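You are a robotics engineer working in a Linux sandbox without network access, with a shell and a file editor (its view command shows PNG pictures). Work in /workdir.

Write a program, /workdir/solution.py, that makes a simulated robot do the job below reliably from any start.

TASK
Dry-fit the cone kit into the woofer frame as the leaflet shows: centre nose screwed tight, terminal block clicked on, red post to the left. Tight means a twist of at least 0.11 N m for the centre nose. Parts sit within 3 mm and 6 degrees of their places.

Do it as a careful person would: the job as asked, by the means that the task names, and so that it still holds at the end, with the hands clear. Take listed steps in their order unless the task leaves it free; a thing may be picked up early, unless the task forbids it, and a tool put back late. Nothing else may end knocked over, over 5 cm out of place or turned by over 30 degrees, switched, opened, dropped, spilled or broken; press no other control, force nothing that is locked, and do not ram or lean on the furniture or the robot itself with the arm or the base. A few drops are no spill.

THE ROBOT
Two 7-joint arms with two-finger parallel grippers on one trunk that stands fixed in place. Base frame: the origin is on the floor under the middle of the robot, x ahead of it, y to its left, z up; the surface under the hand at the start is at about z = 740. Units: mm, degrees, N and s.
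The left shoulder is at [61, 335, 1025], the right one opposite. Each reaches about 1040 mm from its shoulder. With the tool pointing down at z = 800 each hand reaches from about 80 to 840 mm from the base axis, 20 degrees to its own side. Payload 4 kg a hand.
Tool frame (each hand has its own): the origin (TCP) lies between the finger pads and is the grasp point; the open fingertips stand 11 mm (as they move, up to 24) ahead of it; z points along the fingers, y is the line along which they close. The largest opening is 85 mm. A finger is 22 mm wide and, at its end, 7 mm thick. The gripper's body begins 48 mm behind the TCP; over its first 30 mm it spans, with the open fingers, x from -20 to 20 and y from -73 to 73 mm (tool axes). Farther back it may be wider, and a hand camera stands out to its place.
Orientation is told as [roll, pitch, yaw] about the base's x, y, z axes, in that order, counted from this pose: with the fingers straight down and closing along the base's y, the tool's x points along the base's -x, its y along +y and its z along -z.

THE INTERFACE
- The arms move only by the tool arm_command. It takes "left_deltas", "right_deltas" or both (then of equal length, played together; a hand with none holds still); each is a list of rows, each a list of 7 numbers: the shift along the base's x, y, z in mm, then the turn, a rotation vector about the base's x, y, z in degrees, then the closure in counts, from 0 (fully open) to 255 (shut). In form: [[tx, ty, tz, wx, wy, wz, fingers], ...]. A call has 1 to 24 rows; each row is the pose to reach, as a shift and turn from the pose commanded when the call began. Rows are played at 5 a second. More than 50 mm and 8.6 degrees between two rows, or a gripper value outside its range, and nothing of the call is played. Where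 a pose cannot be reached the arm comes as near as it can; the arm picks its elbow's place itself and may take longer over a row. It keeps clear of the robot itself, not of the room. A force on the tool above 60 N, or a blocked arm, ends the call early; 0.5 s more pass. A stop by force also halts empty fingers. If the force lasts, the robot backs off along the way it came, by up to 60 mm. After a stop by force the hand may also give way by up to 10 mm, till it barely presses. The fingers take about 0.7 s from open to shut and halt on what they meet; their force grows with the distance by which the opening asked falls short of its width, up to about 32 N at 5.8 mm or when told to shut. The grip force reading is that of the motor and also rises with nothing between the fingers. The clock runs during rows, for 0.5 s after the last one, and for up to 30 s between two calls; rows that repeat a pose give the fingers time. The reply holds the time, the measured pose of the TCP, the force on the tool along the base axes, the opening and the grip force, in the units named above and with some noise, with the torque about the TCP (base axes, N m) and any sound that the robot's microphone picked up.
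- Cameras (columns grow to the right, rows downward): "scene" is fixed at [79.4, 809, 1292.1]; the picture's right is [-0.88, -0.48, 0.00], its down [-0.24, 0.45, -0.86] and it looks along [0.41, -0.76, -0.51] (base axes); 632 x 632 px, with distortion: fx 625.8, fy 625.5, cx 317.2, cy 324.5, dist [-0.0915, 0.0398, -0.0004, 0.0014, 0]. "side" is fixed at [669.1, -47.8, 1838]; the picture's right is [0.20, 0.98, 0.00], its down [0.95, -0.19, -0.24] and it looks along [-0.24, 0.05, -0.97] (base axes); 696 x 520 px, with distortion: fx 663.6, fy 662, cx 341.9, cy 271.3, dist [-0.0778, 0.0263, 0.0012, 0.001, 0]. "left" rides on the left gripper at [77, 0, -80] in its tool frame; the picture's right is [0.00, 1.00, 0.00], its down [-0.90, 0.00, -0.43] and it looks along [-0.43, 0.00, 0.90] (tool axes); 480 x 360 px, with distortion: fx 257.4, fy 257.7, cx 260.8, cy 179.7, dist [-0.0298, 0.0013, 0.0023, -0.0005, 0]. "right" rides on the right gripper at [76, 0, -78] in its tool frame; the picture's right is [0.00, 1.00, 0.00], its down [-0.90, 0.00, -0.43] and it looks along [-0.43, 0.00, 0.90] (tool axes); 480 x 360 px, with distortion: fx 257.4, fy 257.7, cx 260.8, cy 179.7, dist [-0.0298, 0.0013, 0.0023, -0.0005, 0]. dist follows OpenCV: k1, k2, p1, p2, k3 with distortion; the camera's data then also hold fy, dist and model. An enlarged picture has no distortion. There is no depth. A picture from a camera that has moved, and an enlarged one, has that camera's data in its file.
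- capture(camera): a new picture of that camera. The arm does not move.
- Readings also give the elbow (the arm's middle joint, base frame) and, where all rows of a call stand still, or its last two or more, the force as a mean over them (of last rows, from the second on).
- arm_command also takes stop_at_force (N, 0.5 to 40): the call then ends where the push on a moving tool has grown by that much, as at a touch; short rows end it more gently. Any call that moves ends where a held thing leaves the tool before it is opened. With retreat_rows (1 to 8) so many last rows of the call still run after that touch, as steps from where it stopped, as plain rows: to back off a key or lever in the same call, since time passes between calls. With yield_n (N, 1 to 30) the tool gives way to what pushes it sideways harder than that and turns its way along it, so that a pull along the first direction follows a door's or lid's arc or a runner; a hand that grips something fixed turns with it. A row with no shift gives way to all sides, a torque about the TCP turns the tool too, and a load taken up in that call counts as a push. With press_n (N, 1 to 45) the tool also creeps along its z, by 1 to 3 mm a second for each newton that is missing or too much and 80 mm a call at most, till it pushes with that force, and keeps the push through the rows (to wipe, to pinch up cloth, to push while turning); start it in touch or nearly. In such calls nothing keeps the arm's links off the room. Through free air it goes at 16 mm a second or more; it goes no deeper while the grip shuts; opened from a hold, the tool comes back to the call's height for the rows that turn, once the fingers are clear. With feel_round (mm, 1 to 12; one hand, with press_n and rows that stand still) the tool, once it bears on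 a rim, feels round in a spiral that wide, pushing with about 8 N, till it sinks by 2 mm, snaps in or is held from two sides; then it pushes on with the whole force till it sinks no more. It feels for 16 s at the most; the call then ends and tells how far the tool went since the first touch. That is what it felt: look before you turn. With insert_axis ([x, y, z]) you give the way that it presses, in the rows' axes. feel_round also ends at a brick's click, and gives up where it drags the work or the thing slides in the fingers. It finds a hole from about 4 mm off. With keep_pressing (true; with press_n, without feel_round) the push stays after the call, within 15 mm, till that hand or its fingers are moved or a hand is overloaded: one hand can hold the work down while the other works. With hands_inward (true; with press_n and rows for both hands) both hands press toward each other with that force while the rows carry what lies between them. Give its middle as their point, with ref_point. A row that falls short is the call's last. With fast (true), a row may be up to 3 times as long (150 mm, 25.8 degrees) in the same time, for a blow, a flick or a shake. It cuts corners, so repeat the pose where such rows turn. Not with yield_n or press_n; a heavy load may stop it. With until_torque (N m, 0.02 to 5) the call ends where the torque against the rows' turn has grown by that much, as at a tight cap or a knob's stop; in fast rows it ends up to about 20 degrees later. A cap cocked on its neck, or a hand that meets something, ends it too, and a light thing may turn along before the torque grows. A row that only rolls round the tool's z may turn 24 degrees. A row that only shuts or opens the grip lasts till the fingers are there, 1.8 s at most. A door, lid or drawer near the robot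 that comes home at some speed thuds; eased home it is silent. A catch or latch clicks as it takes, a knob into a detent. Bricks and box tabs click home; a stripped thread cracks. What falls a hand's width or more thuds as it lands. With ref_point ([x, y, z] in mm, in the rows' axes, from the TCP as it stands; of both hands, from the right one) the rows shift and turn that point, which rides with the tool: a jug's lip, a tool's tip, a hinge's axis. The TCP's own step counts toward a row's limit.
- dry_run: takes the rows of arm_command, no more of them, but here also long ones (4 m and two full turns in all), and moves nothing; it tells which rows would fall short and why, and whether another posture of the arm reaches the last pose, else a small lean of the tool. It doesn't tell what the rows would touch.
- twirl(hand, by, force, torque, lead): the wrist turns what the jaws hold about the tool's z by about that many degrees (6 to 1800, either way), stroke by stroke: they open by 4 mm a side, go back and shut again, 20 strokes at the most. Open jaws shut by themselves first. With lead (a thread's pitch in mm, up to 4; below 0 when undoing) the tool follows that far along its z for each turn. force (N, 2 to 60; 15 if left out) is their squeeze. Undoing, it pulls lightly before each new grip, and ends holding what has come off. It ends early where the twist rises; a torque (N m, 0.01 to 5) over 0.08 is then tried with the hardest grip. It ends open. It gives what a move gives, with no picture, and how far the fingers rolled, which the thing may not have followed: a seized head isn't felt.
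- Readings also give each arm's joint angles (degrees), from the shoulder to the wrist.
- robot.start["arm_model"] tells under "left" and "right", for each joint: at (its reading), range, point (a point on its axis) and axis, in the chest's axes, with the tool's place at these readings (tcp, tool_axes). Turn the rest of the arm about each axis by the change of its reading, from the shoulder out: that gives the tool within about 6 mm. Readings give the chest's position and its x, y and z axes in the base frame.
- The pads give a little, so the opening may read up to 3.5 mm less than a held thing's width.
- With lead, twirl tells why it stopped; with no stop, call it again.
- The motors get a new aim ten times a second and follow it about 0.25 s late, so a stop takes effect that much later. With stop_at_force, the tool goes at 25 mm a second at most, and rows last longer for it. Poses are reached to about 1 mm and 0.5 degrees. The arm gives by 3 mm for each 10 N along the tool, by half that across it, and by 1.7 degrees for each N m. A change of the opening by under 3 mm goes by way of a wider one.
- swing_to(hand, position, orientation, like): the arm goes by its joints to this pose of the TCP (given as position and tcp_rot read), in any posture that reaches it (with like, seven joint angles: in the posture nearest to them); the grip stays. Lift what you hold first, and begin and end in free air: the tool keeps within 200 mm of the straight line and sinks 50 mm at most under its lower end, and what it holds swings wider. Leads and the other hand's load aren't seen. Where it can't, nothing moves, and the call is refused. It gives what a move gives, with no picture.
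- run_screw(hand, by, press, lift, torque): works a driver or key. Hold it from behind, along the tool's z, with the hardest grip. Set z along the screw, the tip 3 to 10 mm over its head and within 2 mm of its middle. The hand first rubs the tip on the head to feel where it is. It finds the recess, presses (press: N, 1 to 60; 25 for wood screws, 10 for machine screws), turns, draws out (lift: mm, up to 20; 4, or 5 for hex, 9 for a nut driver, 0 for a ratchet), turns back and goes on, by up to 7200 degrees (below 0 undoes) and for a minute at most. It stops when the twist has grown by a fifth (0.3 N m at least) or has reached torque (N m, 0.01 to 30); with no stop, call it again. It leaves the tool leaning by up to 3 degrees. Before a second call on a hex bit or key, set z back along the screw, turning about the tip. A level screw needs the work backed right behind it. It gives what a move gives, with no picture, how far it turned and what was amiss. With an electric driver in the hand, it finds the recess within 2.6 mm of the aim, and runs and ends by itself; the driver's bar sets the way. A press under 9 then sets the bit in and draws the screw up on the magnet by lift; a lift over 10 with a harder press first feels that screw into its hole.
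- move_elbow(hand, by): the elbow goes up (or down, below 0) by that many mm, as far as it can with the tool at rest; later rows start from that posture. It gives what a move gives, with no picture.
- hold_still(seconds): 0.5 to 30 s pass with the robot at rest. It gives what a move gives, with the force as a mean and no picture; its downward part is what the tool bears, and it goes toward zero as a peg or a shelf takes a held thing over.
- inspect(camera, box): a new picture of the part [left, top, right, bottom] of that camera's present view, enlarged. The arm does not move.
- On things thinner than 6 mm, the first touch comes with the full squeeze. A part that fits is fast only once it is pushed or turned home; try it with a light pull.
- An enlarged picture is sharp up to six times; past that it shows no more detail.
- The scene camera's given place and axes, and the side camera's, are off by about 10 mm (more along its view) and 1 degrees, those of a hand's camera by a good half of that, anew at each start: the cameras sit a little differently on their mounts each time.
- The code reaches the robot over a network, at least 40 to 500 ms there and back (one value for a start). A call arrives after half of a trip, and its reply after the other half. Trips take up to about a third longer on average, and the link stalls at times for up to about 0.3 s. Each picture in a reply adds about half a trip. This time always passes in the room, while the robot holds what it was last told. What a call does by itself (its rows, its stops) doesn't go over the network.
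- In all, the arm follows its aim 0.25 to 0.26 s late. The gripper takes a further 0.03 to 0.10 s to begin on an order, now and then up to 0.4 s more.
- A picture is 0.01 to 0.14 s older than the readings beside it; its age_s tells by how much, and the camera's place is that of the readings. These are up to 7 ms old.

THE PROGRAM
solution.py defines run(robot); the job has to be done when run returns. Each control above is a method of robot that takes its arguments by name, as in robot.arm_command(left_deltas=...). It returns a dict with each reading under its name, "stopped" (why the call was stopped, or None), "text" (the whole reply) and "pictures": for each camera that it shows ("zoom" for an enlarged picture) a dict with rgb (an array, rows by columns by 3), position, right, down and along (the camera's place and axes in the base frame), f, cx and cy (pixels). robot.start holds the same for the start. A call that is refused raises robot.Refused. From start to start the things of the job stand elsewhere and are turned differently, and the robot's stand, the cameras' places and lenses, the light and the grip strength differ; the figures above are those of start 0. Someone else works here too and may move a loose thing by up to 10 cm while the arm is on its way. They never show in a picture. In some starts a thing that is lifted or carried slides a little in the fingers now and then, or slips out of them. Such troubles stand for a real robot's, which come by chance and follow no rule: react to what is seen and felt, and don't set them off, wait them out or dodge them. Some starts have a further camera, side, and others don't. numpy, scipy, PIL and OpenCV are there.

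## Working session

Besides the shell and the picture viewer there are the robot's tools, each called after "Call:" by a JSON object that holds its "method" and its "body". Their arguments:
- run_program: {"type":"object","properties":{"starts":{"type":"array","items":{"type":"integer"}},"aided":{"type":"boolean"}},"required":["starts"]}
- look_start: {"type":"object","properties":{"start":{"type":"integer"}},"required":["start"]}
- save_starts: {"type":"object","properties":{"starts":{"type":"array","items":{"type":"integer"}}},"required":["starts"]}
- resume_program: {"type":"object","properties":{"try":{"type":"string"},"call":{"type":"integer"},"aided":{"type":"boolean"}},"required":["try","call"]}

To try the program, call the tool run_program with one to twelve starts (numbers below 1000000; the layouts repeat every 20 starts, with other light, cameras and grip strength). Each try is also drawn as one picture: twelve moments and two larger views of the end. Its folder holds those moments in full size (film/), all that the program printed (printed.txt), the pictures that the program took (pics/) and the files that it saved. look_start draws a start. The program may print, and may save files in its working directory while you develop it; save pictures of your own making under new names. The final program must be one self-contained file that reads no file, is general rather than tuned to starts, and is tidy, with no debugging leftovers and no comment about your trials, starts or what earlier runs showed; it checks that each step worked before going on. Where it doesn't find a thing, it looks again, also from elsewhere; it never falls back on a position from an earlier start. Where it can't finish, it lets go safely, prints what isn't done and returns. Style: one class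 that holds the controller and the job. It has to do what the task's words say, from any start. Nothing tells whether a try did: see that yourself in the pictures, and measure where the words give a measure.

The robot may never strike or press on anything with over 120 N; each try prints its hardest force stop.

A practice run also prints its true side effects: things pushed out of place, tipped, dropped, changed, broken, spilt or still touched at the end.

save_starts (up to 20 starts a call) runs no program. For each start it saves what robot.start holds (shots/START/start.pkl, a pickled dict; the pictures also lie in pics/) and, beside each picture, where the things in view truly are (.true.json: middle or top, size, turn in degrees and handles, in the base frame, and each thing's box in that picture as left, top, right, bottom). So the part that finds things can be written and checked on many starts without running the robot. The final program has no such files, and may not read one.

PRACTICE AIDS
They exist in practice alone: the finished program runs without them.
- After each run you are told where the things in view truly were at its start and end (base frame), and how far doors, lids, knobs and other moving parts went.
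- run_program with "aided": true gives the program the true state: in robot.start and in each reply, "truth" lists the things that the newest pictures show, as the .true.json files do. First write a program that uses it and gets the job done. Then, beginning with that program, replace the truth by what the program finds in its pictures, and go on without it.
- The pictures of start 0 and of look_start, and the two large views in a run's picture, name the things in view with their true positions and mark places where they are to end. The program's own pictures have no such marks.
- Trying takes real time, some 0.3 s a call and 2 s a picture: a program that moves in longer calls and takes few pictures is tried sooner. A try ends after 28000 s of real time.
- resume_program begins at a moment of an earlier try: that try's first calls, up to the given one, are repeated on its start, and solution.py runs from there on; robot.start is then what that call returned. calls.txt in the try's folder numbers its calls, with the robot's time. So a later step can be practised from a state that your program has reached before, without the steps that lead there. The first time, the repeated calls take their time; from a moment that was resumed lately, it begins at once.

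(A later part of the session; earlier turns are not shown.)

View /workdir/pics/end_final.png

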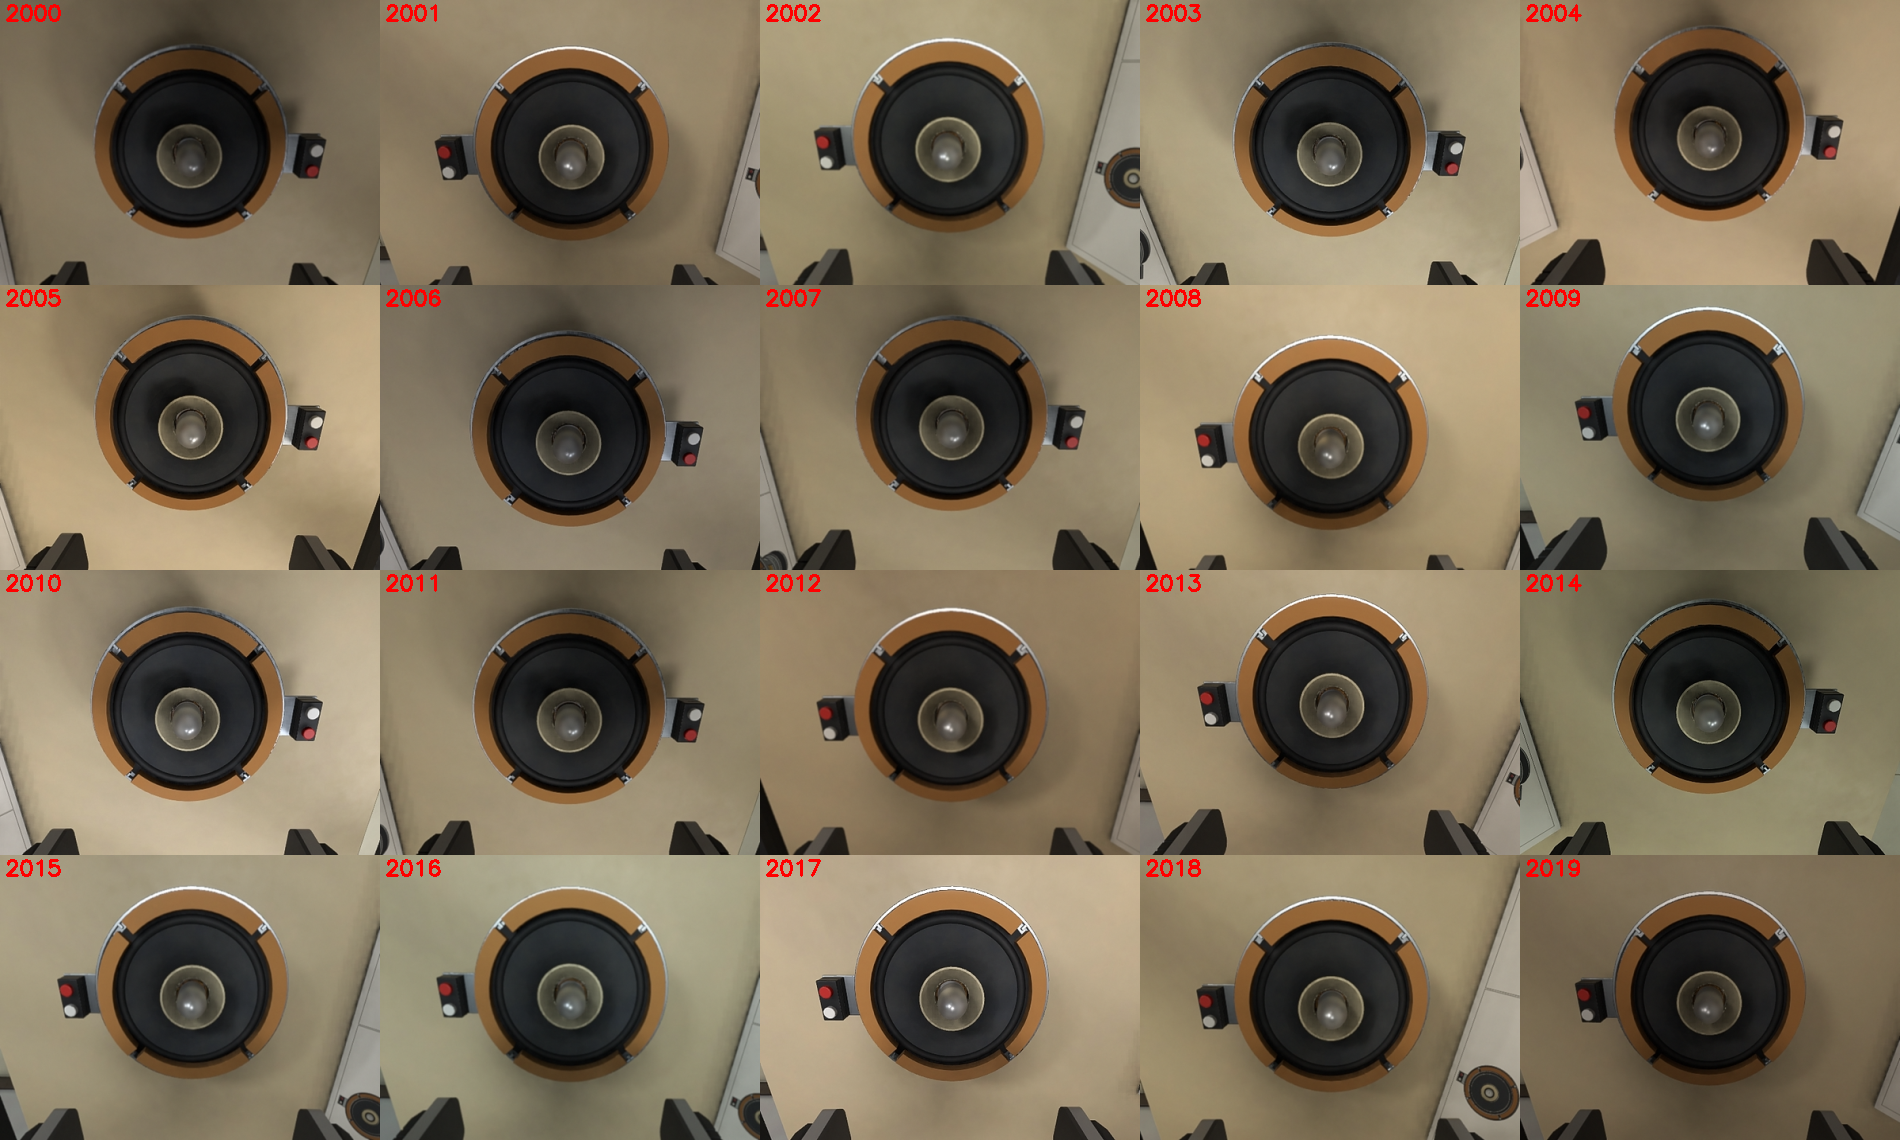

